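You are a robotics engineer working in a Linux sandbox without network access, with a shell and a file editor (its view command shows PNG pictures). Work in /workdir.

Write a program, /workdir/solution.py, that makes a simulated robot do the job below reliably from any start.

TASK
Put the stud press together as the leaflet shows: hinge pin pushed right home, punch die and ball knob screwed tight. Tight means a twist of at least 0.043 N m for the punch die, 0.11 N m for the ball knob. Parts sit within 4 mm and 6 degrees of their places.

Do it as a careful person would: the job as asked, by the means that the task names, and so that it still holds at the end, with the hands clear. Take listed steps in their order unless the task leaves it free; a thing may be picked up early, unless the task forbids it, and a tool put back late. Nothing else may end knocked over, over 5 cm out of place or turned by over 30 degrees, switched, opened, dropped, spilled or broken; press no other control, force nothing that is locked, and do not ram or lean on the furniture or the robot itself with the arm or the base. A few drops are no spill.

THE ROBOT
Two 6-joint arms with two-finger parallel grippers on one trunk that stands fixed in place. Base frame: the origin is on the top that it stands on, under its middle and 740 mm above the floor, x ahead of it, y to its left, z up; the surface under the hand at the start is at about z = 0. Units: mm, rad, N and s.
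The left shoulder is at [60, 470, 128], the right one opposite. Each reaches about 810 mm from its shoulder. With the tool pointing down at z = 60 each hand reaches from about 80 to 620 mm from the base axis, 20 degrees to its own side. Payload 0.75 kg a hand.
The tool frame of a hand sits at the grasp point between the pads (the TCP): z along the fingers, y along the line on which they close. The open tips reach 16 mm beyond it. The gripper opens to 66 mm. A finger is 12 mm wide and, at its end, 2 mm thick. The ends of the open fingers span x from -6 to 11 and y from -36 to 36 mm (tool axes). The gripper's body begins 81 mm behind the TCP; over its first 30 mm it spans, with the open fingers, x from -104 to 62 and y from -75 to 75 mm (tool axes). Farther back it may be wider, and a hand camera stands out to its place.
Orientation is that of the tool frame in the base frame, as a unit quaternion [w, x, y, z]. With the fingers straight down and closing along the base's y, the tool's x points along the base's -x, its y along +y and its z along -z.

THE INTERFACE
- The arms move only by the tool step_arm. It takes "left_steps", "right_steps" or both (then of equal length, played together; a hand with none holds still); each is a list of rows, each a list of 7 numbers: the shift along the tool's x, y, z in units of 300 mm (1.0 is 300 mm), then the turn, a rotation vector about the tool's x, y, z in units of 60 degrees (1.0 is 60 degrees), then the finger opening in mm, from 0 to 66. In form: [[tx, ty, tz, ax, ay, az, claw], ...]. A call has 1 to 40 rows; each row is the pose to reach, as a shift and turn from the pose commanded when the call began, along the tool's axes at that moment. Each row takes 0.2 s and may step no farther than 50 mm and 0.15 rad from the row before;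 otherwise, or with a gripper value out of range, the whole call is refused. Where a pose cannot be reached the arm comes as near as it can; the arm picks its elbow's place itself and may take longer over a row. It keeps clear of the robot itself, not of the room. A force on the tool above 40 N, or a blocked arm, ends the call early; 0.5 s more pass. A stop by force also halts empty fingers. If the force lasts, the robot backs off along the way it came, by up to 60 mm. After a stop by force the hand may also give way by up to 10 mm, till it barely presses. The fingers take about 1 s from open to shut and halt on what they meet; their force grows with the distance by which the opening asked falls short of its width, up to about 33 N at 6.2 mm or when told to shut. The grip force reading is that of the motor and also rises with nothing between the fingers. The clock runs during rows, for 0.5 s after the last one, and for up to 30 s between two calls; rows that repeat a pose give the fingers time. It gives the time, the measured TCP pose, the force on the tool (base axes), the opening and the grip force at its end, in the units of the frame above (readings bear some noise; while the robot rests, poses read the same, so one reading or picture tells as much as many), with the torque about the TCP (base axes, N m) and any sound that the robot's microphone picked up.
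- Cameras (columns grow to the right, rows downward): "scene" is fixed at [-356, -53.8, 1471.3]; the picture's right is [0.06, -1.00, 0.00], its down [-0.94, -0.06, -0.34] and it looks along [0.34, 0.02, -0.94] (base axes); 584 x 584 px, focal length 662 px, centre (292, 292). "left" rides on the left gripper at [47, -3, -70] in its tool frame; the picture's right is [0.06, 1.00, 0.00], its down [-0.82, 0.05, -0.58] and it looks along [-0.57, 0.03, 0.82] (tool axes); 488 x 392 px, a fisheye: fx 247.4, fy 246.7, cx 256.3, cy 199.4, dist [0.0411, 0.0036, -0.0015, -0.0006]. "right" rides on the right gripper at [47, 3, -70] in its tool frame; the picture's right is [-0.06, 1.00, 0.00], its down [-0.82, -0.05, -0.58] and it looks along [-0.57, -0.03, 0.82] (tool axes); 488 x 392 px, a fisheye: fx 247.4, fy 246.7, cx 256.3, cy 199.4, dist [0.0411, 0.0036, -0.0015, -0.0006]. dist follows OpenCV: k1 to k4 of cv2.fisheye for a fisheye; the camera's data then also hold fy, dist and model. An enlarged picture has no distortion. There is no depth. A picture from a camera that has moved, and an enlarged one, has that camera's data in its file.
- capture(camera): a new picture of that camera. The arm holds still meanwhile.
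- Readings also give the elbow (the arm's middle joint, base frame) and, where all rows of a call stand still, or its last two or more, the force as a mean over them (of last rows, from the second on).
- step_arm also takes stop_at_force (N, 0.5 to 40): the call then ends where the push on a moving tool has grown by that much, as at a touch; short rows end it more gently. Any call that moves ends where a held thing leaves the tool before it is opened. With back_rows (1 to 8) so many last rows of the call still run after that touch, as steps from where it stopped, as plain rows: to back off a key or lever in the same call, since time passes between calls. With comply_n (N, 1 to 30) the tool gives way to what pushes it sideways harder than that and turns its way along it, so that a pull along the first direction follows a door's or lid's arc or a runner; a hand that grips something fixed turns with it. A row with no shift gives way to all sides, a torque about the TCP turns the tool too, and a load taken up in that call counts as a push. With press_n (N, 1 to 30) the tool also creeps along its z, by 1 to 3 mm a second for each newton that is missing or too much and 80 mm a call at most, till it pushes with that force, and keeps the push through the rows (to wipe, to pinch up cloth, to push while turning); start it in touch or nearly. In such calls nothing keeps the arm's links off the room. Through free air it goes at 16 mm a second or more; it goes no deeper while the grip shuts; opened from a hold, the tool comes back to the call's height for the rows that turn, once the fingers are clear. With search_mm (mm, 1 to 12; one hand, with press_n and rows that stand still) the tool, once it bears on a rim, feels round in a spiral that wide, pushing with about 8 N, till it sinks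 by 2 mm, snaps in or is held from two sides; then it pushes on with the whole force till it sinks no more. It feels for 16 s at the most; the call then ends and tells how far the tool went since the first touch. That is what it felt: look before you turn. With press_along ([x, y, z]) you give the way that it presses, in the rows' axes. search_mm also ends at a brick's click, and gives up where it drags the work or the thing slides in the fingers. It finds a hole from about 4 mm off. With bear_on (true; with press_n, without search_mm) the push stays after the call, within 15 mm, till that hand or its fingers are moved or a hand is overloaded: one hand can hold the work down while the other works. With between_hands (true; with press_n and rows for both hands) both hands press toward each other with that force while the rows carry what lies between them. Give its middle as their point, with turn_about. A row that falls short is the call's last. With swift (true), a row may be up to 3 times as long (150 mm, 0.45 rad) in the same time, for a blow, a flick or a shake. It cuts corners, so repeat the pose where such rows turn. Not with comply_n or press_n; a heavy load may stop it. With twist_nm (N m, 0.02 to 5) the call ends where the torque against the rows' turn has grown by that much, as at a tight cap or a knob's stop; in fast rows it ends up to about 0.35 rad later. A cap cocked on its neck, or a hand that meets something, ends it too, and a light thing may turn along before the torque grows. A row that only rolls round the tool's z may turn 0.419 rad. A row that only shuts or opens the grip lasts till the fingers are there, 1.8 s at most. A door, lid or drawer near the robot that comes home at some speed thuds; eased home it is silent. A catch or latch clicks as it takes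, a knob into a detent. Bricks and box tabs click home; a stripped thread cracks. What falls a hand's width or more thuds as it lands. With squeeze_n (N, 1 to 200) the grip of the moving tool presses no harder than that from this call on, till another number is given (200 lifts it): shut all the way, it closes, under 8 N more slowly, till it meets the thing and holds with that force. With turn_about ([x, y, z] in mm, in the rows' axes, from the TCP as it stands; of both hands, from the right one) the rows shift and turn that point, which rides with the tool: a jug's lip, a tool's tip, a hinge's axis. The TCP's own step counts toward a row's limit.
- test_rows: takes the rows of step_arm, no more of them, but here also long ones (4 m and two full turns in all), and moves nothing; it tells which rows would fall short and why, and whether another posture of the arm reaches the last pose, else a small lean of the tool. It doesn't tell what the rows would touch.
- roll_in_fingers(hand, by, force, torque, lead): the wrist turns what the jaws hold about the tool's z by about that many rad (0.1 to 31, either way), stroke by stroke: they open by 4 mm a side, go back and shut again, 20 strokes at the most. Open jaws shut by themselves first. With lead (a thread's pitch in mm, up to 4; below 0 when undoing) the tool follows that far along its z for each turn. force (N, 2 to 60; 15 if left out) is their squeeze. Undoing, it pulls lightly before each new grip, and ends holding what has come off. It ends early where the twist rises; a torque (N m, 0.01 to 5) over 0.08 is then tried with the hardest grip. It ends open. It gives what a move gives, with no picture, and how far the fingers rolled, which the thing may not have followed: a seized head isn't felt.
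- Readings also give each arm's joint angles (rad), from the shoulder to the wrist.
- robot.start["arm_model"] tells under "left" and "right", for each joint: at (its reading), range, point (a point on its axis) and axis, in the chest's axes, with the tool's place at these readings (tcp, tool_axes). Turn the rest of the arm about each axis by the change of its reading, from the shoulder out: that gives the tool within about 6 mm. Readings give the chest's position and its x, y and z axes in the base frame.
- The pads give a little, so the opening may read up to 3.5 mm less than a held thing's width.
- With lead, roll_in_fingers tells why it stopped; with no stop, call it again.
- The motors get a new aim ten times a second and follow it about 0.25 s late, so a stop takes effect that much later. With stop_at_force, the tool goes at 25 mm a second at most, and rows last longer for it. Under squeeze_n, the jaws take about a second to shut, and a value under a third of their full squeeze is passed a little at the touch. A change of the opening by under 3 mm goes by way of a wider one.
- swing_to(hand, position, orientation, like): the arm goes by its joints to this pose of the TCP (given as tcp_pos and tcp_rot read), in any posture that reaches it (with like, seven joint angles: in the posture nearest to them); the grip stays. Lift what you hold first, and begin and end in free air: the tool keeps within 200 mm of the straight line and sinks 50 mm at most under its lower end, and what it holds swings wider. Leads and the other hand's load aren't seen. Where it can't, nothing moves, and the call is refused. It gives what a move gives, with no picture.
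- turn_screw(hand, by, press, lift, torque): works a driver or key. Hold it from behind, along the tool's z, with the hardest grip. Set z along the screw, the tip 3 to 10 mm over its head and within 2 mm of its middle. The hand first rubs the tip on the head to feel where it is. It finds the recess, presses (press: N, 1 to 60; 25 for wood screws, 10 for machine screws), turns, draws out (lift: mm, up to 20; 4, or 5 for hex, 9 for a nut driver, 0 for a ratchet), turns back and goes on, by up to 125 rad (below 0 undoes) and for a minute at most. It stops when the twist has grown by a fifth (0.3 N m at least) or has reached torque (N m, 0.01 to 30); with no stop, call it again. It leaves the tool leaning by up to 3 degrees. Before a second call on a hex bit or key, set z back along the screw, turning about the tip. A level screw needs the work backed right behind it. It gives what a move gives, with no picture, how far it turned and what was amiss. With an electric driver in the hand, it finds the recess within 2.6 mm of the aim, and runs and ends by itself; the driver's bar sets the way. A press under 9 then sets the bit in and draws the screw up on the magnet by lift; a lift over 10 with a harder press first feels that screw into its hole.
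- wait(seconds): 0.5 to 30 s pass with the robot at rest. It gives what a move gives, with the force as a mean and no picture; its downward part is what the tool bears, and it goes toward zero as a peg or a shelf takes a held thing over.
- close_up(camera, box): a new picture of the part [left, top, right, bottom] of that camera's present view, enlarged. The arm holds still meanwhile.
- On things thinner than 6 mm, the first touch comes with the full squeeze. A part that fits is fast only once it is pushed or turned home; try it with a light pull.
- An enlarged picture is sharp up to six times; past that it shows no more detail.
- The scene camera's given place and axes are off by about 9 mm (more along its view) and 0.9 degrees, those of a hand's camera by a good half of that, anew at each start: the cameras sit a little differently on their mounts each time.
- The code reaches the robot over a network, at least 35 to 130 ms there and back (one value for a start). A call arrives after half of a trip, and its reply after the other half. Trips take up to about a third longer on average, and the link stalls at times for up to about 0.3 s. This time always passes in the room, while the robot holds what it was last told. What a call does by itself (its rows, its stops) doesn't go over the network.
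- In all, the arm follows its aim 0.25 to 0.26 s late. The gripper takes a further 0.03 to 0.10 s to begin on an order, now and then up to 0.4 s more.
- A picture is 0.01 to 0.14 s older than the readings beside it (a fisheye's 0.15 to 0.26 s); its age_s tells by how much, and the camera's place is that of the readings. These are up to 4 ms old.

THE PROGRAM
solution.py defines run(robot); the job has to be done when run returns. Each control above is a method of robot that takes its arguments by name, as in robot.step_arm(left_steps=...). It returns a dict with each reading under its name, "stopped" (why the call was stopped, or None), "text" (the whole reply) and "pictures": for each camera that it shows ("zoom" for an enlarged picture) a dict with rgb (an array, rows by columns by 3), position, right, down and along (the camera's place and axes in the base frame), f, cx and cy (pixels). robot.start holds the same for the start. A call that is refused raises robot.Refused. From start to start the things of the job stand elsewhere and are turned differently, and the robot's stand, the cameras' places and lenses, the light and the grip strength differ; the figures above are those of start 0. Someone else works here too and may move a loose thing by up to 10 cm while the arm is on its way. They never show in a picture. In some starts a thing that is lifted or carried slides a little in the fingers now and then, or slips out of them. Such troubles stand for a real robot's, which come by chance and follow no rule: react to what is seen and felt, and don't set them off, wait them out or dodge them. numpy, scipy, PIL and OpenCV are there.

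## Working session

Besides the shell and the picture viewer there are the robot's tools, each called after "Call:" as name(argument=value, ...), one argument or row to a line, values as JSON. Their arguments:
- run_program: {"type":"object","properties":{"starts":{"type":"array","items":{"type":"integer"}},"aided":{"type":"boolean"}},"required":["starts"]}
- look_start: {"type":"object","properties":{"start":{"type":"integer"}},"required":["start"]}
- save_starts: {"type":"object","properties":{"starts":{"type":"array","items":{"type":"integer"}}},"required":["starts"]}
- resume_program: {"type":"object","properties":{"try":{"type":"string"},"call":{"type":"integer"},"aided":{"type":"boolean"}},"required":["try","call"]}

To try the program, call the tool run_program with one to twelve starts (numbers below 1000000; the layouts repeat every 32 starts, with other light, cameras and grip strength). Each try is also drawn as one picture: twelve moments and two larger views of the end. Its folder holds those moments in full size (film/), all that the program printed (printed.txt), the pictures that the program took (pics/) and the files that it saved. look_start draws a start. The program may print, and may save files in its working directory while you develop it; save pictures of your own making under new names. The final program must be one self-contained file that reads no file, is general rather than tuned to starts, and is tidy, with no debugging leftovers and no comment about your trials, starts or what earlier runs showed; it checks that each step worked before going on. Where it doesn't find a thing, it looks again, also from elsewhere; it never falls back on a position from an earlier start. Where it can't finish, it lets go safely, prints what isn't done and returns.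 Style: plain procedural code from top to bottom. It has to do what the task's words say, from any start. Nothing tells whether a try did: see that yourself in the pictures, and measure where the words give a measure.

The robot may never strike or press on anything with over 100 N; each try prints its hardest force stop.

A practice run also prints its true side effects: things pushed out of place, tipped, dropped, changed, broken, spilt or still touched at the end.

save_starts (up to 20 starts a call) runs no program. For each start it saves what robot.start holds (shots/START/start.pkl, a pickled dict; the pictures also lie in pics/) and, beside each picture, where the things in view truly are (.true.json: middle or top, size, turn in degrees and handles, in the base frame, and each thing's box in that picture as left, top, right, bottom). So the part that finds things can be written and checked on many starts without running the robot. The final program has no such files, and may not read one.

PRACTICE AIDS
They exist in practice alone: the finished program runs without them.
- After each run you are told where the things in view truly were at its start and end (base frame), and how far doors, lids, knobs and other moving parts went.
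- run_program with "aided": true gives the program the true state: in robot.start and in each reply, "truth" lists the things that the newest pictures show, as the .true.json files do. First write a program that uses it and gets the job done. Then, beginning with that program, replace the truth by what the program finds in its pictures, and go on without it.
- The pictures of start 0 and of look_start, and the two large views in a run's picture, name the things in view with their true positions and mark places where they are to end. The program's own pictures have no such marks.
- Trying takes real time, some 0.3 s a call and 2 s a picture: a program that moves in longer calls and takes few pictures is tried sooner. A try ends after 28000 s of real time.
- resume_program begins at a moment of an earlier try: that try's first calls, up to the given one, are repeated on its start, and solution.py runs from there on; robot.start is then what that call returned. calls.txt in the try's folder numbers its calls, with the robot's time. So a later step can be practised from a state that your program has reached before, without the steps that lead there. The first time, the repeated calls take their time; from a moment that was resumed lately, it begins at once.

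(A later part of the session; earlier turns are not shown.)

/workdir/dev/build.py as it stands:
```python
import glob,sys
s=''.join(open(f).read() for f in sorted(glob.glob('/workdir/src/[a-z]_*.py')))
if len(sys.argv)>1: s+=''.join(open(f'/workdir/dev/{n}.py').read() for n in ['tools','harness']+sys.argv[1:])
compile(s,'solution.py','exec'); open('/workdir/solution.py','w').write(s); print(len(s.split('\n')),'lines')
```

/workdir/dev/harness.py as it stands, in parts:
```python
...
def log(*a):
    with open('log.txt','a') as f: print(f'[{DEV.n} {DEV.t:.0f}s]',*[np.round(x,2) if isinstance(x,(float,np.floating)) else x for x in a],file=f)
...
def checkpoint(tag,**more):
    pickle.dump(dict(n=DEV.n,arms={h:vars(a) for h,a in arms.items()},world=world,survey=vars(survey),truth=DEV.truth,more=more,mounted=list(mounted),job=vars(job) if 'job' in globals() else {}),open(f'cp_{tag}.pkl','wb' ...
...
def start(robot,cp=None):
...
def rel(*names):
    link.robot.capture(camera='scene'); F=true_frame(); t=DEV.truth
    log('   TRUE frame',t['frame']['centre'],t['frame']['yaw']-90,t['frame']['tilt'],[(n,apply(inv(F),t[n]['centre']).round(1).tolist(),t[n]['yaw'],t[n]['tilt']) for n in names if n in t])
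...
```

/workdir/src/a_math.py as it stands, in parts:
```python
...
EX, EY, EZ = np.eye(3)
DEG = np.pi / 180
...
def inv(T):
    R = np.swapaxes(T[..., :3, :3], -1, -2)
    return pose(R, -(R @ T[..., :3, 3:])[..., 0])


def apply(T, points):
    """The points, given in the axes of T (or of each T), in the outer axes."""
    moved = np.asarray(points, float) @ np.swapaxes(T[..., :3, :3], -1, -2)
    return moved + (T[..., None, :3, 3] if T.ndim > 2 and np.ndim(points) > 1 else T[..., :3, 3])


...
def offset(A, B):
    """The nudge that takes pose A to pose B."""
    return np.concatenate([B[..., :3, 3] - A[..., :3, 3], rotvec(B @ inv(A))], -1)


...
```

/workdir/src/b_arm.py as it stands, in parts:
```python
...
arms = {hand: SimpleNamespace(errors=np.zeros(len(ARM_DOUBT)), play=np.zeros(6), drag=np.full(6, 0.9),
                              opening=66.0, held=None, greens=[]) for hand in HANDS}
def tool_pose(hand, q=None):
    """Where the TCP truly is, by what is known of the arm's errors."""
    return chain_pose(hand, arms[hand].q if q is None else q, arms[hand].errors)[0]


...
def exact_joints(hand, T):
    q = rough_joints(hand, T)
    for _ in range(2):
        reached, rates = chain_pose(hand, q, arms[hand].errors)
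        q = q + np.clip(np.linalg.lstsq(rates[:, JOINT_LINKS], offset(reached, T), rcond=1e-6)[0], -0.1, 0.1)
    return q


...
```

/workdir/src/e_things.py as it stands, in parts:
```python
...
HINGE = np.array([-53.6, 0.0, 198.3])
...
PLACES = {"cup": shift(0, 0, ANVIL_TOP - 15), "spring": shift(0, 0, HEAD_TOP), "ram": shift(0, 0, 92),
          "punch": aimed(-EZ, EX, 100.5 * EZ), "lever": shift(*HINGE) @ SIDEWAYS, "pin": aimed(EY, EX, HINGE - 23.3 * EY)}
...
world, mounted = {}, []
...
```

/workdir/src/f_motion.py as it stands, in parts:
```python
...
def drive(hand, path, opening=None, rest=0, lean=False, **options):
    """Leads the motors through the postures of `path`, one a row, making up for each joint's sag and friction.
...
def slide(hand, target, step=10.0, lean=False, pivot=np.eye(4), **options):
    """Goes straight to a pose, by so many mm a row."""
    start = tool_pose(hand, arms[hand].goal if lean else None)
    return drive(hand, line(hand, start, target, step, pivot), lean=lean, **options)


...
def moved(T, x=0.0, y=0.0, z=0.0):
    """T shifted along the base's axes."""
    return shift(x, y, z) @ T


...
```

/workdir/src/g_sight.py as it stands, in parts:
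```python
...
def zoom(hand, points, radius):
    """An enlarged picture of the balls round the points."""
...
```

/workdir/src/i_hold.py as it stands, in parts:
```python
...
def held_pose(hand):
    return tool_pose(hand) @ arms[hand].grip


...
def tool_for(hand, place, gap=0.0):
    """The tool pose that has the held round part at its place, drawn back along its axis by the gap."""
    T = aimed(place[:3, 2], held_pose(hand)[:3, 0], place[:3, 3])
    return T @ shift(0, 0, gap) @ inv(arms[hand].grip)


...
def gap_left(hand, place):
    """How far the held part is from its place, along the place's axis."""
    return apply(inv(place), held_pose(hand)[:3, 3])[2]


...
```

```bash
cd /workdir && cat src/c_shape.py src/d_image.py; cat dev/tools.py
```

```text
# ---------------------------------------------------------------- shapes

def arc(x, y, radius, start=0.0, end=360.0, step=10.0):
    angles = np.linspace(start, end, max(2, int(round(abs(end - start) / step)) + 1)) * DEG
    points = np.stack([x + radius * np.cos(angles), y + radius * np.sin(angles)], 1)
    return points[:-1] if end - start == 360 else points


def prism(outline, low, high, T=np.eye(4), bevel=0.0):
    """An outline in the xy plane of T, drawn out along its z; `bevel` rounds its edges."""
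    corners = np.vstack(outline).astype(float)
    ahead = np.roll(corners, -1, 0)
    if np.sum(corners[:, 0] * ahead[:, 1] - corners[:, 1] * ahead[:, 0]) < 0:
        corners = corners[::-1]
    along = unit(np.roll(corners, -1, 0) - corners)
    out = np.stack([along[:, 1], -along[:, 0]], 1)
    before = np.roll(out, 1, 0)
    corners = corners - bevel * (out + before) / (1 + np.sum(out * before, 1))[:, None]
    box = np.array([[*corners.min(0) - bevel, low], [*corners.max(0) + bevel, high]])
    return dict(corners=corners, out=out, low=low + bevel, high=high - bevel, T=T, bevel=bevel, box=box)


def rod(radius, low, high, T=np.eye(4), bevel=0.0):
    return dict(prism([arc(0, 0, radius * 1.0013)], low, high, T, bevel), radius=radius - bevel)


def block(low, high, T=np.eye(4), bevel=0.0):
    outline = [(low[0], low[1]), (high[0], low[1]), (high[0], high[1]), (low[0], high[1])]
    return dict(prism(outline, low[2], high[2], T, bevel), square=True)


def shape(solids, spacing, rings=(), **traits):
    """Solids together with points on their edges: place, direction, both faces' normals, bevel.

    `rings` are circles on its faces, such as the mouths of holes: a radius and a pose each.
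    """
    rows = []
    for solid in solids:
        a, out = solid["corners"], np.pad(solid["out"], ((0, 0), (0, 1)))
        low, high, edges = solid["low"], solid["high"], []
        for i in range(len(a)):
            b = a[(i + 1) % len(a)]
            edges.append(([*a[i], low], [*b, low], out[i], -EZ))
            edges.append(([*a[i], high], [*b, high], out[i], EZ))
            if np.cross(out[i - 1], out[i])[2] > 0:
                edges.append(([*a[i], low], [*a[i], high], out[i - 1], out[i]))
        R = solid["T"][:3, :3]
        for start, end, one, other in edges:
            start, end = apply(solid["T"], [start, end])
            count = max(1, int(round(norm(end - start) / spacing)))
            rows += [[*(start + (end - start) * (k + 0.5) / count), *unit(end - start),
                      *R @ one, *R @ other, solid["bevel"]] for k in range(count)]
    marks = []
    for radius, T in rings:
        spokes = T @ turn(EZ, np.linspace(0, 2 * np.pi, int(7 * radius / spacing) + 8, endpoint=False))
        marks += [[*apply(S, radius * EX), *S[:3, 1], *S[:3, 2], *-S[:3, 0]] for S in spokes]
    edges = np.array(rows)
    low, high = edges[:, :3].min(0) - edges[0, 12], edges[:, :3].max(0) + edges[0, 12]
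    return dict(solids=solids, edges=edges, marks=np.reshape(marks, (-1, 12)), middle=(low + high) / 2,
                radius=norm(high - low) / 2, **traits)


def ray_depth(solids, eye, targets):
    """How far each line from the eye runs before it meets a solid; its target lies at 1."""
    depth = np.full(len(targets), 1e6)
    for solid in solids:
        back = inv(solid["T"])
        o = apply(back, eye)
        d = apply(back, targets) - o
        d[np.abs(d) < 1e-9] = 1e-9
        ends = (solid["box"] - o)[:, None] / d
        i = np.flatnonzero(np.maximum(ends.min(0).max(1), 0) < np.minimum(ends.max(0).min(1), depth))
        if not len(i):
            continue
        ends = np.array([[solid["low"] - o[2]], [solid["high"] - o[2]]]) / d[i, 2]
        first, last, d = np.maximum(ends.min(0), 0), ends.max(0), d[i, :2]
        square = np.sum(d * d, 1)
        if "radius" in solid:
            nearest = -(d @ o[:2]) / square
            half = nearest ** 2 - (o[:2] @ o[:2] - solid["radius"] ** 2) / square
            first = np.maximum(first, nearest - np.sqrt(np.abs(half)))
            last = np.where(half > 0, np.minimum(last, nearest + np.sqrt(np.abs(half))), -1)
        else:
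            a = solid["corners"] - o[:2]
            side, along = d[:, :1] * a[:, 1] - d[:, 1:] * a[:, 0], d @ a.T / square[:, None]
            side2, along2 = np.roll(side, -1, 1), np.roll(along, -1, 1)
            crosses = (side > 0) != (side2 > 0)
            t = along + (along2 - along) * side / np.where(crosses, side - side2, 1)
            t = np.where(crosses & (t > first[:, None]), t, np.inf)
            first = np.where(np.isfinite(t).sum(1) % 2, first, t.min(1))
        depth[i] = np.minimum(depth[i], np.where(first < last, first, 1e6))
    return depth


def contour(model, eye):
    """Points of the model's outline as seen from the eye, their direction and outward normal.

    For a model that asks for `inner`, also its creases and the outlines in front of its other parts.
    """
    edges, marks, inner = model["edges"], model["marks"], model.get("inner", False)
    sight = eye - edges[:, :3]
    one, other = np.sum(edges[:, 6:9] * sight, 1) > 0, np.sum(edges[:, 9:12] * sight, 1) > 0
    rim = one != other
    keep = rim | (inner & one & other & (np.sum(edges[:, 6:9] * edges[:, 9:12], 1) < 0.5))
    edges, sight, rim = edges[keep], sight[keep], rim[keep]
    middle = unit(edges[:, 6:9] + edges[:, 9:12])
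    out = unit(np.cross(edges[:, 3:6], sight))
    out *= np.where(np.sum(out * middle, 1) < 0, -1, 1)[:, None]
    lift = np.where(rim[:, None], out, middle)
    points = edges[:, :3] + lift * edges[:, 12:]
    if inner:
        free = ray_depth(model["solids"], eye, points + 0.4 * lift) > 1
    else:
        beyond = np.vstack([points + 0.4 * lift, points + 2.0 * lift])
        free = ray_depth(model["solids"], eye, beyond).reshape(2, -1).min(0) > 1e5
    points, along, out = points[free], edges[free, 3:6], out[free]
    marks = marks[np.sum(unit(eye - marks[:, :3]) * marks[:, 6:9], 1) > 0.25]
    if len(marks):
        marks = marks[ray_depth(model["solids"], eye, marks[:, :3] + 1.5 * marks[:, 6:9]) > 1]
        inward = unit(np.cross(marks[:, 3:6], eye - marks[:, :3]))
        inward *= np.sign(np.sum(inward * marks[:, 9:], 1))[:, None]
        return np.vstack([points, marks[:, :3]]), np.vstack([along, marks[:, 3:6]]), np.vstack([out, inward])
    return points, along, out


def placed(solids, T):
    return [dict(solid, T=T @ solid["T"]) for solid in solids]


def distance_to(solids, points, far=1e3):
    """Each point's distance from the nearest solid, up to `far`; negative inside."""
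    best = np.full(len(points), float(far))
    for solid in solids:
        low, high = solid["box"]
        middle = apply(solid["T"], (low + high) / 2)
        extent = np.abs(solid["T"][:3, :3]) @ (high - low) / 2 + far
        i = np.flatnonzero(np.abs(points[:, 2] - middle[2]) < extent[2])
        i = i[np.all(np.abs(points[i, :2] - middle[:2]) < extent[:2], 1)]
        if not len(i):
            continue
        p = apply(inv(solid["T"]), points[i])
        if "radius" in solid:
            side = norm(p[:, :2]) - solid["radius"]
        elif "square" in solid:
            over = np.abs(p[:, :2] - (low + high)[:2] / 2) - (high - low)[:2] / 2 + solid["bevel"]
            side = norm(np.maximum(over, 0)) + np.minimum(over.max(1), 0)
        else:
            a = solid["corners"]
            run, d = np.roll(a, -1, 0) - a, p[:, None, :2] - a
            t = np.clip(np.sum(d * run, 2) / np.sum(run * run, 1), 0, 1)
            side = norm(d - t[..., None] * run).min(1)
            crosses = (d[..., 1] < 0) != (d[..., 1] < run[:, 1])
            left = (run[:, 0] * d[..., 1] - run[:, 1] * d[..., 0]) * run[:, 1] > 0
            side = np.where(np.sum(crosses & left, 1) % 2, -side, side)
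        cap = np.maximum(solid["low"] - p[:, 2], p[:, 2] - solid["high"])
        gap = np.hypot(np.maximum(side, 0), np.maximum(cap, 0)) + np.minimum(np.maximum(side, cap), 0)
        best[i] = np.minimum(best[i], gap - solid["bevel"])
    return best


# ---------------------------------------------------------------- pictures

TABLE_GREEN = np.array([79.0, 100.0, 82.0])


def project(view, X):
    """Array coordinates of points given in the camera's axes."""
    lens = view["lens"]
    if lens.get("model") == "fisheye":
        r = np.hypot(X[..., 0], X[..., 1]) + 1e-9
        t, k = np.arctan2(r, X[..., 2]), lens["dist"]
        s = t * (1 + t ** 2 * (k[0] + t ** 2 * (k[1] + t ** 2 * (k[2] + t ** 2 * k[3])))) / r
        s = np.where(t < 1.35, s, 1e3)
    else:
        s = 1 / np.maximum(X[..., 2], 1e-3)
    return np.stack([lens["cx"] - 0.5 + lens["f"] * s * X[..., 0],
                     lens["cy"] - 0.5 + lens.get("fy", lens["f"]) * s * X[..., 1]], -1)


def pixel_rays(view, uv):
    """Directions, in the camera's axes, of array coordinates."""
    lens, uv = view["lens"], np.asarray(uv, float)
    x = (uv[..., 0] + 0.5 - lens["cx"]) / lens["f"]
    y = (uv[..., 1] + 0.5 - lens["cy"]) / lens.get("fy", lens["f"])
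    if lens.get("model") != "fisheye":
        return unit(np.stack([x, y, np.ones_like(x)], -1))
    bent, k = np.hypot(x, y) + 1e-12, lens["dist"]
    t = bent
    for _ in range(6):
        t = bent / (1 + t ** 2 * (k[0] + t ** 2 * (k[1] + t ** 2 * (k[2] + t ** 2 * k[3]))))
    return np.stack([x / bent * np.sin(t), y / bent * np.sin(t), np.cos(t)], -1)


def in_picture(view, uv, margin=3):
    rows, columns = view["rgb"].shape[:2]
    inside = np.all((uv > margin) & (uv < [columns - 1 - margin, rows - 1 - margin]), -1)
    if view["lens"].get("model") == "fisheye":
        inside &= norm(uv - [view["lens"]["cx"], view["lens"]["cy"]]) < 262 - margin
    return inside


def sample(image, uv):
    flat = np.clip(uv, -9, 9999).reshape(-1, 2).astype(np.float32)
    padded = np.pad(flat, ((0, -len(flat) % 1024 + 1024), (0, 0))).reshape(-1, 1024, 2)
    values = cv2.remap(image, padded, None, cv2.INTER_LINEAR, borderMode=cv2.BORDER_REPLICATE)
    return values.reshape(-1, *image.shape[2:])[:len(flat)].reshape(uv.shape[:-1] + image.shape[2:])


def ramp(x, low, high):
    return np.clip((x - low) / (high - low), 0, 1)


def balanced(rgb, greens):
    """The picture without its camera's colour cast; `greens` collects how that camera shows the table."""
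    rgb = cv2.GaussianBlur(np.asarray(rgb, np.float32), (0, 0), 0.6)
    c = rgb[::3, ::3].reshape(-1, 3)
    c = c[(c[:, 1] > 1.08 * np.maximum(c[:, 0], c[:, 2])) & (c[:, 1] > 35)]
    if len(c) > 1500:
        greens.append(np.median(c, 0))
    return rgb * np.float32(TABLE_GREEN / np.median(greens or [TABLE_GREEN], 0))


def blue(c):
    r, g, b = np.moveaxis(c, -1, 0)
    return ramp((b - r) / (b + r + 20), 0.04, 0.17) * ramp((b - g) / (b + g + 20), -0.025, 0.055)


def white(c):
    return ramp(c.min(-1), 95, 125) * ramp(c.min(-1) / (c.max(-1) + 1), 0.7, 0.8)


def red(c):
    return ramp((c[..., 0] - c[..., 1]) / (c[..., 0] + c[..., 1] + 15), 0.2, 0.4)


def brass(c):
    r, g, b = np.moveaxis(c, -1, 0)
    return ramp((g - b) / (g + b + 10), 0.27, 0.42) * ramp(r / (g + 1), 0.75, 0.95)


def grey(c):
    r, g, b = np.moveaxis(c, -1, 0)
    return ramp((2 * g - r - b) / (g + 15), 0.24, 0.12) * ramp(np.abs(r - b) / (r + b + 30), 0.22, 0.12)


def dark(c):
    return grey(c) * ramp(c[..., 1], 140, 105)


def shiny(c):
    return ramp(c[..., 1], 100, 150) * ramp(c[..., 2] / (c[..., 0] + 1), 0.45, 0.7) * ramp(c[..., 0] / (c[..., 1] + 1), 0.8, 0.9)


def find_edges(view, uv, normal, reach, tint):
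    """Looks along each normal for an edge: its distance in pixels and how sure it is.

    With a tint, the edge must lead from that colour to another; else any contrast will do.
    """
    steps = np.arange(-reach - 3, reach + 3.1, 0.5)
    along = np.stack([-normal[:, 1], normal[:, 0]], 1)[:, None]
    line = uv[:, None] + steps[:, None] * normal[:, None]
    sides = [sample(view["rgb"], line + k * along) for k in (-1.2, 0, 1.2)]
    colour = sum(sides) / 3
    slope = norm(colour[:, 7:-5] - colour[:, 5:-7])
    askew = norm(sides[0] - sides[2])[:, 6:-6] / 2.4
    level = colour.mean(2)[:, 6:-6] + 30
    score = ramp(slope / level, 0.015, 0.2) * ramp(askew / (slope + 1e-3), 0.9, 0.4)
    if tint:
        share = tint(colour)
        score = np.sqrt(score) * np.maximum(share[:, 2:-10] - share[:, 10:-2], 0)
    peak = (slope >= np.roll(slope, 1, 1)) & (slope > np.roll(slope, -1, 1))
    peak[:, [0, -1]] = False
    score = score * peak * in_picture(view, line[:, 6:-6])
    steps, rows = steps[6:-6], np.arange(len(uv))
    strength = slope / (slope.max(1, keepdims=True) + 1e-6)
    best = np.argmax(score * (0.5 + strength) * np.exp(-0.7 * (steps / reach) ** 2), 1).clip(1, len(steps) - 2)
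    a, b, c = slope[rows, best - 1], slope[rows, best], slope[rows, best + 1]
    return steps[best] + 0.25 * np.clip((a - c) / np.minimum(a - 2 * b + c, -1e-6), -1, 1), score[rows, best]


def edge_terms(view, camera, model, T, reach, screens=()):
    """How the model at T misses the picture's edges: pixels, their rate per nudge of T, sureness."""
    eye = camera[:3, 3]
    points, along, out = contour(model, apply(inv(T), eye))
    points, along, out = apply(T, points), along @ T[:3, :3].T, out @ T[:3, :3].T
    back = inv(camera)
    uv = project(view, apply(back, points))
    keep = in_picture(view, uv) & (ray_depth(screens, eye, points) > 0.99)
    points, along, out, uv = points[keep], along[keep], out[keep], uv[keep]
    if not len(points):
        return np.zeros(0), np.zeros((0, 6)), np.zeros(0), uv
    run = project(view, apply(back, points + 0.1 * along)) - uv
    step = (project(view, apply(back, points + 0.1 * out)) - uv) / 0.1
    normal = unit(np.stack([-run[:, 1], run[:, 0]], 1))
    gain = np.sum(normal * step, 1)
    normal *= np.sign(gain)[:, None]
    miss, sure = find_edges(view, uv, normal, reach, model.get("tint"))
    rate = np.abs(gain)[:, None] * np.hstack([out, np.cross(points - T[:3, 3], out)])
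    return miss, rate, sure, uv + normal * miss[:, None]


def pixels_per_mm(view, camera, point):
    return view["lens"]["f"] / norm(point - camera[:3, 3])


def fit_edges(views, cameras, screens, model, T, doubt, reaches, slack=0.01, guess=None):
    """Moves the model from T onto the edges in the views; `doubt` is the covariance of the guess (T by default).

    Edges are sought within each of the `reaches` (mm) in turn; each camera may be off by `slack` mm.
    Returns the pose, the information that the edges gave and the share of the outline found.
    """
    count, guess = len(views), T if guess is None else guess
    belief = np.diag([0] * 6 + [slack ** -2] * 3 * count)
    belief[:6, :6] = np.linalg.inv(doubt)
    own = np.zeros((count, 3))
    for reach in reaches:
        rows = []
        for k, (view, camera) in enumerate(zip(views, cameras)):
            scale = pixels_per_mm(view, camera, apply(T, model["middle"]))
            pixels = int(np.clip(reach * scale, 2, 24) + 0.5)
            miss, rate, sure, _ = edge_terms(view, camera, model, shift(*own[k]) @ T, pixels, screens[k])
            noise = max(0.5, pixels / 6, 0.12 * scale)
            rate = np.hstack([rate, np.kron(np.eye(count)[k], rate[:, :3])])
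            trust = sure * min(1.0, 40 / max(1, sure.sum()))
            rows.append(np.column_stack([miss / noise, sure, trust, rate / noise]))
        rows = np.vstack(rows)
        miss, sure, trust, rate = *rows.T[:3], rows[:, 3:]
        pull, step = belief @ np.append(offset(T, guess), -own), np.zeros(len(belief))
        for width in (2.5, 1.5, 1.0, 1.0):
            weight = trust / (1 + ((miss - rate @ step) / width) ** 2) ** 1.5
            known = (rate * weight[:, None]).T @ rate + belief
            step = np.linalg.solve(known, rate.T @ (weight * miss) + pull)
        T, own = nudge(T, step[:6]), own + step[6:].reshape(-1, 3)
    gained = known[:6, :6] - belief[:6, :6] - known[:6, 6:] @ np.linalg.solve(known[6:, 6:], known[6:, :6])
    found = (sure > 0.15) & (np.abs(miss - rate @ step) < 2.4)
    return T, gained, found.sum() / max(len(miss), 12)


def edge_layers(rgb, spread, heed=1.0):
    """For twelve directions of the normal, how clear an edge lies within `spread` pixels."""
    level = np.log(rgb + 25)
    gx, gy = cv2.Sobel(level, -1, 1, 0, scale=0.125), cv2.Sobel(level, -1, 0, 1, scale=0.125)
    c, s = (gx * gx - gy * gy) @ np.ones(3, np.float32), (gx * gy) @ np.full(3, 2, np.float32)
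    power = np.hypot(c, s) + 1e-6
    strength = heed * np.sqrt(ramp(np.sqrt(power), 0.02, 0.16)) / power ** 3
    disc = cv2.getStructuringElement(cv2.MORPH_ELLIPSE, (2 * spread + 1,) * 2)
    layers = []
    for x, y, _ in heading(np.arange(12) * np.pi / 6).tolist():
        agreeing = np.maximum(c * x + s * y, 0)
        layer = cv2.dilate(strength * agreeing * agreeing * agreeing, disc)
        layers.append(cv2.blur(layer, (spread // 2 * 2 + 1,) * 2))
    return np.array(layers) - 0.7 * np.mean(layers, 0)


def layer_of(normal):
    return np.round(azimuth(normal) * 12 / np.pi).astype(int) % 12
import pickle,os,time
np.set_printoptions(precision=2,suppress=True,linewidth=170)
def draw(view,camera,items,sc=1,found=True,scr=()):
    im=np.clip(view['rgb'],0,255).astype(np.uint8)[...,::-1].copy(); im=cv2.resize(im,None,fx=sc,fy=sc,interpolation=cv2.INTER_CUBIC)
    for model,T in items:
        P,_,_=contour(model,apply(inv(T),camera[:3,3])); uv=project(view,apply(inv(camera)@T,P))
        if found:
            m,r,s,e=edge_terms(view,camera,model,T,3,scr)
            for u in e[s>0.15]: cv2.circle(im,tuple(np.round(((u+.5)*sc-.5)*8).astype(int)),6,(0,255,0),-1,cv2.LINE_AA,3)
        for u in uv[in_picture(view,uv)]: cv2.circle(im,tuple(np.round(((u+.5)*sc-.5)*8).astype(int)),5,(0,0,255),-1,cv2.LINE_AA,3)
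    return im
def sheet(ims,cols,fn='/tmp/m.png'):
    h=max(i.shape[0] for i in ims); w=max(i.shape[1] for i in ims); W=np.zeros((h*((len(ims)+cols-1)//cols),w*cols,3),np.uint8)
    for k,i in enumerate(ims): W[k//cols*h:k//cols*h+i.shape[0],k%cols*w:k%cols*w+i.shape[1]]=i
    cv2.imwrite(fn,W)
def toview(pic): return dict(rgb=cv2.GaussianBlur(pic['rgb'].astype(np.float32),(0,0),0.6),lens={k:v for k,v in pic.items() if k!='rgb'})
def campose(pic): return pose(np.stack([pic['right'],pic['down'],pic['along']],1),pic['position'])
def rect(view,C,O,U,V,ur,vr,sc=4,grid=10):
    u=np.arange(ur[0],ur[1],1/sc); v=np.arange(vr[1],vr[0],-1/sc); uu,vv=np.meshgrid(u,v)
    X=np.array(O)+uu[...,None]*np.array(U)+vv[...,None]*np.array(V)
    m=project(view,apply(inv(C),X)).astype(np.float32); im=cv2.remap(np.clip(view['rgb'],0,255).astype(np.uint8)[...,::-1].copy(),m,None,cv2.INTER_CUBIC)
    o=im.copy()
    for g in range(int(np.ceil(ur[0]/grid))*grid,int(ur[1]),grid):
        x=int((g-ur[0])*sc); cv2.line(o,(x,0),(x,9999),(0,255,255),1)
        if g%(2*grid)==0: [cv2.putText(i,str(g),(x+2,12),0,0.4,(0,0,255),1) for i in (im,o)]
    for g in range(int(np.ceil(vr[0]/grid))*grid,int(vr[1]),grid):
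        y=int((vr[1]-g)*sc); cv2.line(o,(0,y),(9999,y),(0,255,255),1)
        if g%(2*grid)==0: [cv2.putText(i,str(g),(2,y-2),0,0.4,(0,0,255),1) for i in (im,o)]
    return cv2.addWeighted(im,0.75,o,0.25,0)
```

```bash
cd /workdir && for i in 6 8 12 13 14 15 16 17; do echo "#### exp$i"; cat dev/exp$i.py; done; R=runs/041_start12; cut -c1-250 $R/log.txt | tail -50
```

```text
#### exp6
def run(robot):
    start(robot); park('right'); find_frame('left')
    for h in HANDS: study_frame(h,6); report(h); park(h)
    find_leaflet(); checkpoint('cal')
    seek('left',['die tray','cup','spring','ram','punch','pin'],np.array([150,230,0])); park('left')
    seek('right',['lever tray','lever','knob'],np.array([130,-210,0])); park('right')
    compare(); checkpoint('seen')
#### exp8
def run(robot):
    start(robot,'/workdir/runs/016_start12/cp_seen.pkl'); 
    set_frame(); rel(); 
    for h in HANDS: study_frame(h,1); report(h)
    park('right'); checkpoint('frame'); h='left'
    place=world['frame']@shift(0,0,ANVIL_TOP-15)
    log(look_closely(h,'cup',world['cup']))
    tool,c=choose_grasp(h,'cup',round_grasps(24.5,[-50,-55],11),36,22,place,(0,22)); log(c)
    take(h,'cup',tool,36); st(h,'took')
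    slide(h,moved(tool_pose(h),z=32),5); rel('cup')
    bring(h,place,22,[0]); hp(h,'brought')
    line_up(h,place,20,apply(world['frame'],ANVIL_TOP*EZ)); hp(h,'lined'); rel('cup'); checkpoint('cupline')
    for g in (16,12,6,0,-3):
        slide(h,tool_for(h,place,g),2,lean=g<16); hp(h,f'gap {g}')
    rel('cup'); let_go(h,36); rel('cup'); peek('right',place[:3,3]+15*EZ,40); checkpoint('cup')
#### exp12
def run(robot):
    start(robot,'/workdir/runs/022_start12/cp_cupline.pkl'); h='left'; arm=arms[h]
    F=world['frame']; place=F@shift(0,0,ANVIL_TOP-15)
    slide(h,tool_for(h,place,7),2); hp(h,'fed')
    if gap_left(h,place)>11: slide(h,tool_for(h,place,17),2); feel_in(h,place); hp(h,'felt')
    slide(h,tool_for(h,place,0),2); hp(h,'down'); let_go(h,36); rel('cup'); world['cup']=place
    park('right'); checkpoint('cup')
    place=F@shift(0,0,HEAD_TOP)
    log(look_closely(h,'spring',world['spring']))
    tool,c=choose_grasp(h,'spring',round_grasps(23,[-30,-45,30,45],9),36,22,place,(0,15)); log(c,(inv(world['spring'])@tool)[:3,2])
    take(h,'spring',tool,36); st(h,'took')
    slide(h,moved(tool_pose(h),z=30),5); rel('spring')
    bring(h,place,18,[0]); hp(h,'brought')
    line_up(h,place,6,place[:3,3]); hp(h,'lined'); rel('spring'); checkpoint('springline')
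    slide(h,tool_for(h,place,-1.5),2); hp(h,'down'); rel('spring'); peek('right',place[:3,3]+15*EZ,40)
    let_go(h,40); rel('spring'); peek('right',place[:3,3]+15*EZ,40); park('right'); checkpoint('spring')
    place=F@shift(0,0,HEAD_TOP+29.6-87.7)
    log(look_closely(h,'ram',world['ram']))
    tool,c=choose_grasp(h,'ram',round_grasps(91.7,[-30,-45,30,45],9),44,27,place,(0,45,95),['spring']); log(c,(inv(world['ram'])@tool)[:3,2])
    take(h,'ram',tool,44); st(h,'took')
    slide(h,moved(tool_pose(h),z=30),5); rel('ram')
    bring(h,place,110,[95,45,0],['spring']); hp(h,'brought')
    line_up(h,place,94,apply(F,(0,0,HEAD_TOP+29.6)),radius=55); hp(h,'lined'); rel('ram','spring'); checkpoint('ramline')
#### exp13
def peck(h,place,mouth,tries,aim=None):
    arm=arms[h]; F=world['frame']
    for k in range(tries):
        views=[zoom(s,apply(place,(0,0,mouth+18)),48) for s in HANDS]; sh,C=gauge(h,views,'frame')
        over=aim(views,C) if aim else place
        settle(h,tool_for(h,over,mouth+3.5),0.5,4,(1,1,0.35),arm.grip); hp(h,'hover')
        slide(h,tool_for(h,over,mouth-4.5),2); hp(h,'TRY'); rel('ram','spring')
        if gap_left(h,place)<mouth-2: log('IN',k); return True
        slide(h,moved(tool_pose(h),z=5),2.5)
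def run(robot):
    start(robot,'/workdir/runs/028_start12/cp_ramin.pkl'); h='left'; arm=arms[h]
    F=world['frame']; place=F@shift(0,0,HEAD_TOP+30-87.7); wins=0
    world['spring']=F@shift(0,0,HEAD_TOP)
    def aim(views,C):
        world['spring'],s2=home_in('spring',views,[world['spring']],grid(5,0.8),np.diag([3,3,0.3,0.003,0.003,0.01])**2,C,0.15)
        return pose(place[:3,:3],[*world['spring'][:2,3],place[2,3]])
    slide(h,moved(tool_pose(h),z=7),3)
    peck(h,place,87.7,6,aim); slide(h,moved(tool_pose(h),z=68-gap_left(h,place)),2); slide(h,tool_for(h,place,64),2)
    for k in range(5):
        if k: slide(h,moved(tool_pose(h),z=64-gap_left(h,place)),2)
        if not peck(h,place,57.7,8): return
    for g in (44,30,15,0):
        slide(h,tool_for(h,place,g),2.5); hp(h); rel('ram','spring')
        if gap_left(h,place)>g+4: return
    peek('right',apply(F,(0,0,170)),45)
    let_go(h,50); rel('ram','spring'); peek('right',apply(F,(0,0,150)),90); world['spring']=F@shift(0,0,HEAD_TOP); world['ram']=place; checkpoint('ram')
#### exp14
def run(robot):
    start(robot,'/workdir/runs/030_start12/cp_ram.pkl'); h='left'; arm=arms[h]
    F=world['frame']; FLIP=shift(0,0,30)@turn(EY,np.pi); world['punch']=world['punch']@FLIP
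    park('right'); log(look_closely(h,'punch',world['punch']))
    place=F@aimed(-EZ,EX,(0,0,101.3))
    S=[world['die tray']@shift(x,y,46)@FLIP for x,y in ((20,45),(20,-45),(66,0),(-27,3),(20,0))]
    C=[[choose_grasp(h,'punch',round_grasps(18,[l],9),30,15,place,(0,14),['ram'],T=s)[1] for l in (95,100,105,110,115)] for s in S]; log(np.round(C,1))
    station=S[np.argmin(np.min(C,1))]
    tool,c=choose_grasp(h,'punch',round_grasps(16,[150,180,-150],10),30,15,station,(0,-15),['die tray']); log(c)
    take(h,'punch',tool,30); st(h,'took'); slide(h,moved(tool_pose(h),z=25),5)
    bring(h,station,-15,[0],['die tray']); settle(h,tool_for(h,station,-8),1.5,2,pivot=arm.grip); slide(h,tool_for(h,station,1.5),2); hp(h,'down'); let_go(h,34); rel('punch')
    log(look_closely(h,'punch',world['punch']))
    tool,c=choose_grasp(h,'punch',round_grasps(18,[100,105,110],9),30,15,place,(0,14),['ram'])
    take(h,'punch',tool,30); st(h,'took'); slide(h,moved(tool_pose(h),z=20),5)
    bring(h,place,15,[0],['ram']); hp(h,'brought')
    line_up(h,place,13,apply(F,(0,0,92))); hp(h,'lined'); rel('ram','punch'); checkpoint('punchline')
    for g in (7,4,1):
        slide(h,tool_for(h,place,g),1.5,lean=g<7); hp(h,f'gap {g}'); rel('ram','punch'); peek('right',apply(F,(0,0,88)),28)
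    checkpoint('punchup')
#### exp15
def ramz(h):
    T=world['ram']; view=zoom(h,apply(T,(0,0,80)),45); cam,sh=anchored(view,'frame')
    seen,share=home_in('ram',[view],[T],np.outer(np.arange(-8,8.1,0.8),EZ),np.diag([0.5,0.5,4,0.004,0.004,0.03])**2,[cam],slack=0.2)
    log('RAM z',seen[2,3],share); return seen
def run(robot):
    start(robot,'/workdir/runs/032_start12/cp_punchline.pkl'); take_readings(robot.start); h='right'; arm=arms[h]; L='left'
    F=world['frame']; place=F@aimed(-EZ,EX,(0,0,101.3)); rel('ram','punch'); hp(L)
    views=[zoom(s,apply(F,(0,0,86)),38) for s in HANDS]; gauge(L,views,'frame'); hp(L,'gauged')
    tools=world['ram']@SPINS@round_grasps(92,[0],6)[0]
    cost=rate_poses(h,approach(tools),surroundings(h,['ram']),40,want=8,need=0.5); q=rough_joints(h,tools)
    tool=tools[np.argmin(cost+np.abs(q[:,5]))]
    travel(h,back(tool,45),opening=40); st(h,'travelled'); settle(h,back(tool,45),2.5,2)
    T=world['ram']; view=zoom(h,apply(T,(0,0,80)),45)
    seen,share=home_in('ram',[view],[T],grid(7,1,facing(camera_pose(view),T[:3,3])),np.diag([2.5,2.5,1.2,0.004,0.004,0.03])**2,slack=0.3)
    tool=moved(tool,*(seen[:3,3]-T[:3,3])); ramz(h)
    for k in range(4):
        slide(L,tool_for(L,place,4),2); settle(L,tool_for(L,place,4),0.5,4,(1,1,0.4),arms[L].grip); hp(L,'raised'); rel('ram','punch'); peek(L,apply(F,(0,0,92)),28)
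        if ramz(h)[2,3]<T[2,3]+2.5: break
    slide(L,tool_for(L,place,-3),2); hp(L,'lifted'); rel('ram','punch'); ramz(h)
    reach_in(h,moved(tool,z=2)); st(h,'there'); rel('ram','punch'); checkpoint('overram')
    roll(h,-2.7-arm.q[5])
    for k in range(11):
        set_fingers(h,0,lean=True,squeeze_n=6); st(h,'shut')
        roll(h,5.4,0.3); st(h,'rolled'); log('lag5',round((arm.goal[5]-arm.q[5])*1000,1)); rel('ram','punch')
        set_fingers(h,38,lean=True); roll(h,-5.4)
        if k%3==0: peek(L,apply(F,(0,0,92)),28)
    st(L); checkpoint('rolled')
#### exp16
def tq(h,tag):
    a=arms[h]; log(tag,'q5',round(a.q[5],4),'lag5',round((a.goal[5]-a.q[5])*1000,1),'twist',round(-a.torque@tool_pose(h)[:3,2],3),'gap',a.gap,a.squeeze,'tcp',apply(inv(world['frame']),tool_pose(h)[:3,3]).round(1),'other Tz',arms[other(h)].torque[2])
def run(robot):
    start(robot,'/workdir/runs/034_start12/cp_overram.pkl'); h='right'; arm=arms[h]; L='left'
    F=world['frame']; place=F@aimed(-EZ,EX,(0,0,101.3)); rel('ram','punch'); hp(L)
    slide(L,tool_for(L,place,-1),2); hp(L)
    centre=tool_pose(h)[:3,3]-6*EZ
    for k in range(6):
        roll(h,-2.6-arm.q[5]); settle(h,aimed(-EZ,tool_pose(h)[:3,0],centre),1.0,2)
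        set_fingers(h,0,lean=True,squeeze_n=6); tq(h,'shut')
        r=roll(h,5.2,0.15,twist_nm=0.06); tq(h,'rolled'); rel('ram','punch')
        if r['stopped']: break
        set_fingers(h,38,lean=True)
    checkpoint('bottom')
    for k in range(12):
        roll(h,0.006 if k<8 else 0.03); tq(h,'fine')
    rel('ram','punch')
    set_fingers(h,0,lean=True,squeeze_n=12)
    for k in range(8):
        roll(h,0.01); tq(h,'fine12')
    rel('ram','punch')
    let_go(h,40); arms[L].held=None; let_go(L,30); rel('ram','punch'); peek(L,apply(F,(0,0,85)),28); park(L); world.pop('punch',0); world['punch']=place; checkpoint('punch')
#### exp17
def lp(h,tag=''):
    a=arms[h]; F=world['frame']; d=offset(F@PLACES['lever'],held_pose(h))
    log(tag,'eye',(d[:3]@F[:3,:3]).round(1),'rot',(d[3:]@F[:3,:3]/DEG).round(1),'lag',(offset(tool_pose(h),tool_pose(h,a.goal))[:3]@F[:3,:3]).round(1),'F',(a.force@F[:3,:3]).round(1),'gap',a.gap)
def run(robot):
    start(robot,'/workdir/runs/036_start12/cp_leverover.pkl'); h='right'; arm=arms[h]; L='left'
    F=world['frame']; place=F@PLACES['lever']
    g=shift(95,10,0)@turn(EZ,30*DEG)@turn(EX,np.pi)@shift(0,0,-4); arm.grip=inv(g); lp(h)
    P=apply(F,HINGE+np.array([[0,0,13],[0,0,25],[30,0,40],[-12,0,5]]))
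    tool=lambda z,T=place: moved(T,z=z)@inv(arm.grip)
    slide(h,tool(28),8); settle(h,tool(28),1.5,4,pivot=arm.grip); lp(h,'settled'); rel('lever')
    watch(L,P[1],(5,35),(160,220),70,F[:3,1])
    views=[zoom(L,[P[0],apply(held_pose(h),(80,0,0))],30)]
    watch(L,P[1],(30,75),(140,200),70,-F[:3,0]*0.6+0.8*EZ)
    views+=[zoom(L,[P[0],apply(held_pose(h),(80,0,0))],30)]
    log(gauge(h,views,'frame')[0]); lp(h,'gauged'); checkpoint('leverline')
    for k in range(6):
        settle(h,tool(26),0.4,5,(1,1,0.4),arm.grip); lp(h,'hover')
        slide(h,tool(15),2,pivot=arm.grip); lp(h,'TRY')
        v=zoom(L,[P[0],apply(held_pose(h),(80,0,0))],30); log(gauge(h,[v],'frame')[0]); lp(h,'gauged')
        if held_pose(h)[2,3]<place[2,3]+18.5: break
        slide(h,moved(tool_pose(h),z=6),3)
    else: return
    for z in (8,1):
        slide(h,tool(z),2,pivot=arm.grip); lp(h,'down')
    v=zoom(L,[P[0],apply(held_pose(h),(80,0,0))],30)
    watch(L,place[:3,3],(-3,6),(110,150),30,F[:3,1])
    views=[v,zoom(L,[P[0],apply(held_pose(h),(80,0,0))],30)]; log(gauge(h,views,'frame')[0]); lp(h,'gauged')
    settle(h,tool(0),0.5,5,pivot=arm.grip); lp(h,'settled'); peek(L,place[:3,3],20); rel('lever'); checkpoint('leverin')
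 [ 0.99  0.    0.12 47.27]
 [ 0.    0.    0.    1.  ]]
[568 952s]      fit pin [568] 0.8 moved [ 0.6 -0.7 -0.   0.  -0.2 -0.1]
[575 960s] took l tcp(frame) [-133.8   69.8   27.2] lag [ 0.2 -0.3 -0.1 -0.  -0.  -0. ] F [ 7.6 -1.5 -0.4] T [-0.05 -0.09  0.  ] gap 14.5 20.9
[577 962s]    TRUE frame [195.0, 31.0, 105.0] -50.0 0 [('pin', [-128.6, 87.6, 40.0], -75.0, 78)]
[582 975s]      fit frame [582] 0.73 moved [ 2.3  0.4  0.4 -0.1 -0.1  0.1]
[582 975s]      fit lever [582] 0.52 moved [-4.4 -4.9 -1.3 -0.6  0.9  1.9]
[582 975s]      fit lever [582] 0.86 moved [-6.4  5.9 -6.  -0.4  0.8  1. ]
[582 975s] 0.86
[582 975s] gauged eye [-9.8  1.1  0.2] rot [-0.   0.6  0.9] lag [ 1.1 -1.6 -5.5] F [ 1.7 -0.5  0.6] gap 18.2
[587 981s] settled eye [ 0.3  1.  -1. ] rot [-0.1 -0.3  0.2] lag [-0.4 -1.   0.6] F [-3.1  1.5 -7.8] gap 18.2
[588 981s]      fit frame [588] 0.63 moved [ 2.1  0.1  0.1 -0.1 -0.1  0. ]
[588 981s]      fit lever [588] 0.89 moved [-0.7 -1.3  0.2 -0.3  0.3  0.7]
[588 981s] 0.89
[588 981s] gauged eye [ 0.9 -0.3 -0.8] rot [-0.6 -0.4  0.9] lag [-0.4 -1.   0.6] F [-3.1  1.5 -7.8] gap 18.2
[593 987s] settled eye [ 0.2  0.2 -0.3] rot [ 0.1 -0.2 -0.1] lag [-0.1  0.3 -0.1] F [ 4.4 -2.6  0.9] gap 18.2
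[594 987s]      fit frame [594] 0.66 moved [ 2.   0.2  0.2 -0.1 -0.1  0. ]
[594 987s]      fit lever [594] 0.92 moved [-0.8 -0.8 -0.4 -0.3  0.2  0.5]
[594 987s] 0.92
[594 987s] gauged eye [ 0.3 -0.9 -0.7] rot [-0.2 -0.3  0.4] lag [-0.1  0.3 -0.1] F [ 4.4 -2.6  0.9] gap 18.2
[599 992s] settled eye [-0.5  0.3 -0.3] rot [-0.1  0.2 -0.1] lag [0.3 0.  0.5] F [ 4.8 -3.6 -2. ] gap 18.2
[600 997s] brought tip [-0.1 55.1 -0.4] axis [-0.  -0.2] lag [ 0.1 -0.1  0.6] F [ 5.5 -1.5 -0.6] gap 14.9
[601 997s]    TRUE frame [195.0, 31.0, 105.0] -50.0 0 [('pin', [-51.4, 58.2, 195.0], 128.0, 92), ('lever', [39.6, -1.3, 230.0], 40.0, 60)]
[602 998s] CHECKPOINT pinline call 602 real 100
[603 998s]      fit frame [603] 0.86 moved [0.1 0.8 0.7 0.2 0.1 0.1]
[603 998s]      fit pin [603] 0.79 moved [ 0.5 -1.1 -0.8 -0.5  0.6 -0.3]
[603 998s]      fit pin [603] 0.78 moved [ 0.4 -1.1 -0.8 -0.5  0.6 -0.4]
[603 998s] 0.79
[603 998s] gauged tip [ 0.8 44.2 -0.8] axis [ 0.2 -0.7] lag [ 0.5 -0.5  0. ] F [-5.7  4.1 -3.1] gap 14.9
[604 1000s] hover tip [ 0.5 42.5  0.3] axis [ 0.1 -0.2] lag [-0.5 -0.5 -0.1] F [-6.   3.9 -4.5] gap 14.9
[605 1002s] TRY tip [ 0.6 36.3  0.5] axis [-0.5  0.4] lag [-0.2 -5.2 -0.8] F [-7.5  6.6 -3. ] gap 14.9
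[606 1002s]    TRUE frame [195.0, 31.0, 105.0] -50.0 0 [('pin', [-52.7, 39.6, 197.0], 130.0, 91), ('lever', [38.9, -0.6, 230.0], 40.0, 60)]
[608 1004s]      fit frame [608] 0.86 moved [0.3 1.3 0.8 0.2 0.  0.1]
[608 1004s]      fit pin [608] 0.79 moved [-0.  -0.7 -0.7  0.4 -0.5  0.2]
[608 1004s]      fit pin [608] 0.8 moved [ 1.5 -3.2 -7.8  4.7 -5.9  3.2]
[608 1004s] 0.79
[608 1004s] gauged tip [-0.1 37.9 -0.8] axis [0.1 0.3] lag [0.3 5.6 0.3] F [ 6.4 -4.5  2.5] gap 14.9
[613 1010s] hover tip [ 2.  43.6  0.2] axis [-0.2  0.4] lag [-1.3 -1.6 -0.8] F [-4.4  1.3 -2.8] gap 14.9
[614 1012s] TRY tip [ 0.4 33.   0.1] axis [-0.4  0.2] lag [-0.1 -2.  -0.3] F [-6.7  2.8 -3.2] gap 14.9
[615 1012s]    TRUE frame [195.0, 31.0, 105.0] -50.0 0 [('pin', [-53.2, 37.4, 197.0], 129.0, 92), ('lever', [38.9, -0.6, 230.0], 40.0, 60)]
[617 1013s] gap 25 tip [ 0.4 28.1  0.4] axis [-0.2  0.2] lag [-0.2 -3.  -0.6] F [-6.4  4.9 -2.8] gap 14.9
[618 1013s]    TRUE frame [195.0, 31.0, 105.0] -50.0 0 [('pin', [-53.5, 32.5, 198.0], 129.0, 92), ('lever', [38.9, -0.6, 230.0], 40.0, 60)]
[618 1013s]  r tcp(frame) [ 50.4  -6.6 214.7] lag [ 0.9 -1.9 -0.3 -0.1 -0.3  0.1] F [ 2.1 -1.5 -1.4] T [ 0.01 -0.01  0.07] gap 18.2 20.9
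[619 1015s] gap 19 tip [ 1.1 27.2 -0.1] axis [-0.7  0.5] lag [-0.5 -8.1 -0.4] F [-7.9  7.  -2.3] gap 14.9
[620 1015s]    TRUE frame [195.0, 31.0, 105.0] -50.0 0 [('pin', [-52.7, 31.8, 197.0], 129.0, 92), ('lever', [38.9, -0.6, 230.0], 40.0, 60)]
[620 1015s]  r tcp(frame) [ 50.6  -6.5 214.5] lag [ 0.7 -1.7 -0.2 -0.  -0.3  0.2] F [ 2.1 -2.4 -2.5] T [-0.04 -0.06  0.12] gap 18.2 21.3
[621 1017s] gap 13 tip [ 1.6 26.  -1. ] axis [-1.2  0.8] lag [ -0.6 -12.8   0.3] F [-8.8  9.  -3.1] gap 14.9
[622 1017s]    TRUE frame [195.0, 31.0, 105.0] -50.0 0 [('pin', [-52.6, 30.4, 197.0], 128.0, 93), ('lever', [38.9, -0.6, 230.0], 40.0, 60)]
[622 1017s]  r tcp(frame) [ 50.9  -6.5 214.3] lag [ 0.5 -1.5 -0.  -0.  -0.4  0.2] F [ 2.4 -1.6 -2.1] T [-0.03 -0.07  0.15] gap 18.2 20.9
[623 1017s] CHECKPOINT pinin call 623 real 138
```

```bash
cd /workdir && cat > dev/exp20.py <<'EOF'
def pp(h,tag=''):
    a=arms[h]; F=world['frame']; T=inv(F)@held_pose(h)
    log(tag,'tip',(T[:3,3]-HINGE+[0,23.3,0]).round(1),'axis',(T[:3,2]/DEG).round(1)[[0,2]],'lag',(offset(tool_pose(h),tool_pose(h,a.goal))[:3]@F[:3,:3]).round(1),'F',(a.force@F[:3,:3]).round(1),'gap',a.gap)
def lp(h,tag=''):
    a=arms[h]; F=world['frame']; d=offset(F@PLACES['lever'],held_pose(h))
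    log(tag,'eye',(d[:3]@F[:3,:3]).round(1),'rot',(d[3:]@F[:3,:3]/DEG).round(1),'lag',(offset(tool_pose(h),tool_pose(h,a.goal))[:3]@F[:3,:3]).round(1),'F',(a.force@F[:3,:3]).round(1),'gap',a.gap)
def run(robot):
    start(robot,'/workdir/runs/041_start12/cp_pinin.pkl'); h='left'; arm=arms[h]; R='right'
    F=world['frame']; place=F@PLACES['pin']; pp(h,'resumed'); lp(R); rel('pin','lever')
    see=lambda: zoom(h,[apply(F,HINGE),apply(held_pose(h),(0,0,50))],22)
    see()
    home=F@PLACES['lever']@inv(arms[R].grip)
    for r in (1.5,2.5,3.5,4.5):
        for quarter in range(4):
            A=(quarter+np.array([1,2,3])/3)*np.pi/2
            drive(R,[exact_joints(R,moved(home,*(r*np.cos(a)*F[:3,0]+r*np.sin(a)*EZ))) for a in A],lean=True); lp(R,f'r {r} q {quarter}'); pp(h,'      ')
            if gap_left(h,place)<23: break
        else: continue
        break
    rel('pin','lever'); see()
    slide(R,tool_pose(R),3,lean=True); lp(R,'eased'); pp(h)
    for g in (13,8,4):
        slide(h,tool_for(h,place,g),2,lean=True); pp(h,f'gap {g}'); rel('pin','lever'); lp(R)
    see(); checkpoint('pinthrough')
EOF
python3 dev/build.py exp20
```

```text
1882 lines
```

Call:
resume_program(
  try="041_start12",
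  call=623,
  aided=true,
)

```text
start 12: the program ran to its end; ended at 1024 s after 13 calls; force stops 0; side effects: press lever is still touched; press pin is still touched; picture: runs/042_start12/film.png
truly, at the start (base frame, mm): stud press frame middle [230.0, 49.0, 105.0], turned 88.0 degrees; cup die middle [159.0, 269.0, 46.0], turned -92.0 degrees; return spring middle [156.0, 199.0, 61.0], turned -92.0 degrees; ram middle [2.0, 270.0, 48.0], turned -70.0 degrees; press lever middle [191.0, -204.0, 23.0], turned -67.0 degrees; hinge pin middle [202.0, 157.0, 16.0], turned -75.0 degrees; punch die middle [7.0, 183.0, 15.0], turned 9.0 degrees; ball knob middle [-15.0, -192.0, 16.0], turned 115.0 degrees; die tray middle [172.0, 233.0, 29.0], turned -92.0 degrees; stud press leaflet middle [460.0, 14.0, 133.0], turned -89.0 degrees; lever tray middle [179.0, -198.0, 9.0], turned -85.0 degrees
truly, at the end (base frame, mm): stud press frame middle [195.0, 31.0, 105.0], turned 40.0 degrees; cup die middle [217.0, 4.0, 35.0], turned 72.0 degrees; return spring middle [218.0, 4.0, 165.0], turned 60.0 degrees; ram middle [217.0, 4.0, 140.0], turned 55.0 degrees; press lever middle [245.0, -26.0, 231.0], turned 40.0 degrees; hinge pin middle [192.0, 52.0, 198.0], turned 129.0 degrees; punch die middle [217.0, 4.0, 85.0], turned -125.0 degrees; ball knob middle [-15.0, -192.0, 16.0], turned 115.0 degrees; stud press leaflet middle [460.0, 14.0, 133.0], turned -89.0 degrees; die tray middle [171.0, 234.0, 29.0], turned -92.0 degrees; lever tray middle [179.0, -198.0, 9.0], turned -85.0 degrees
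```

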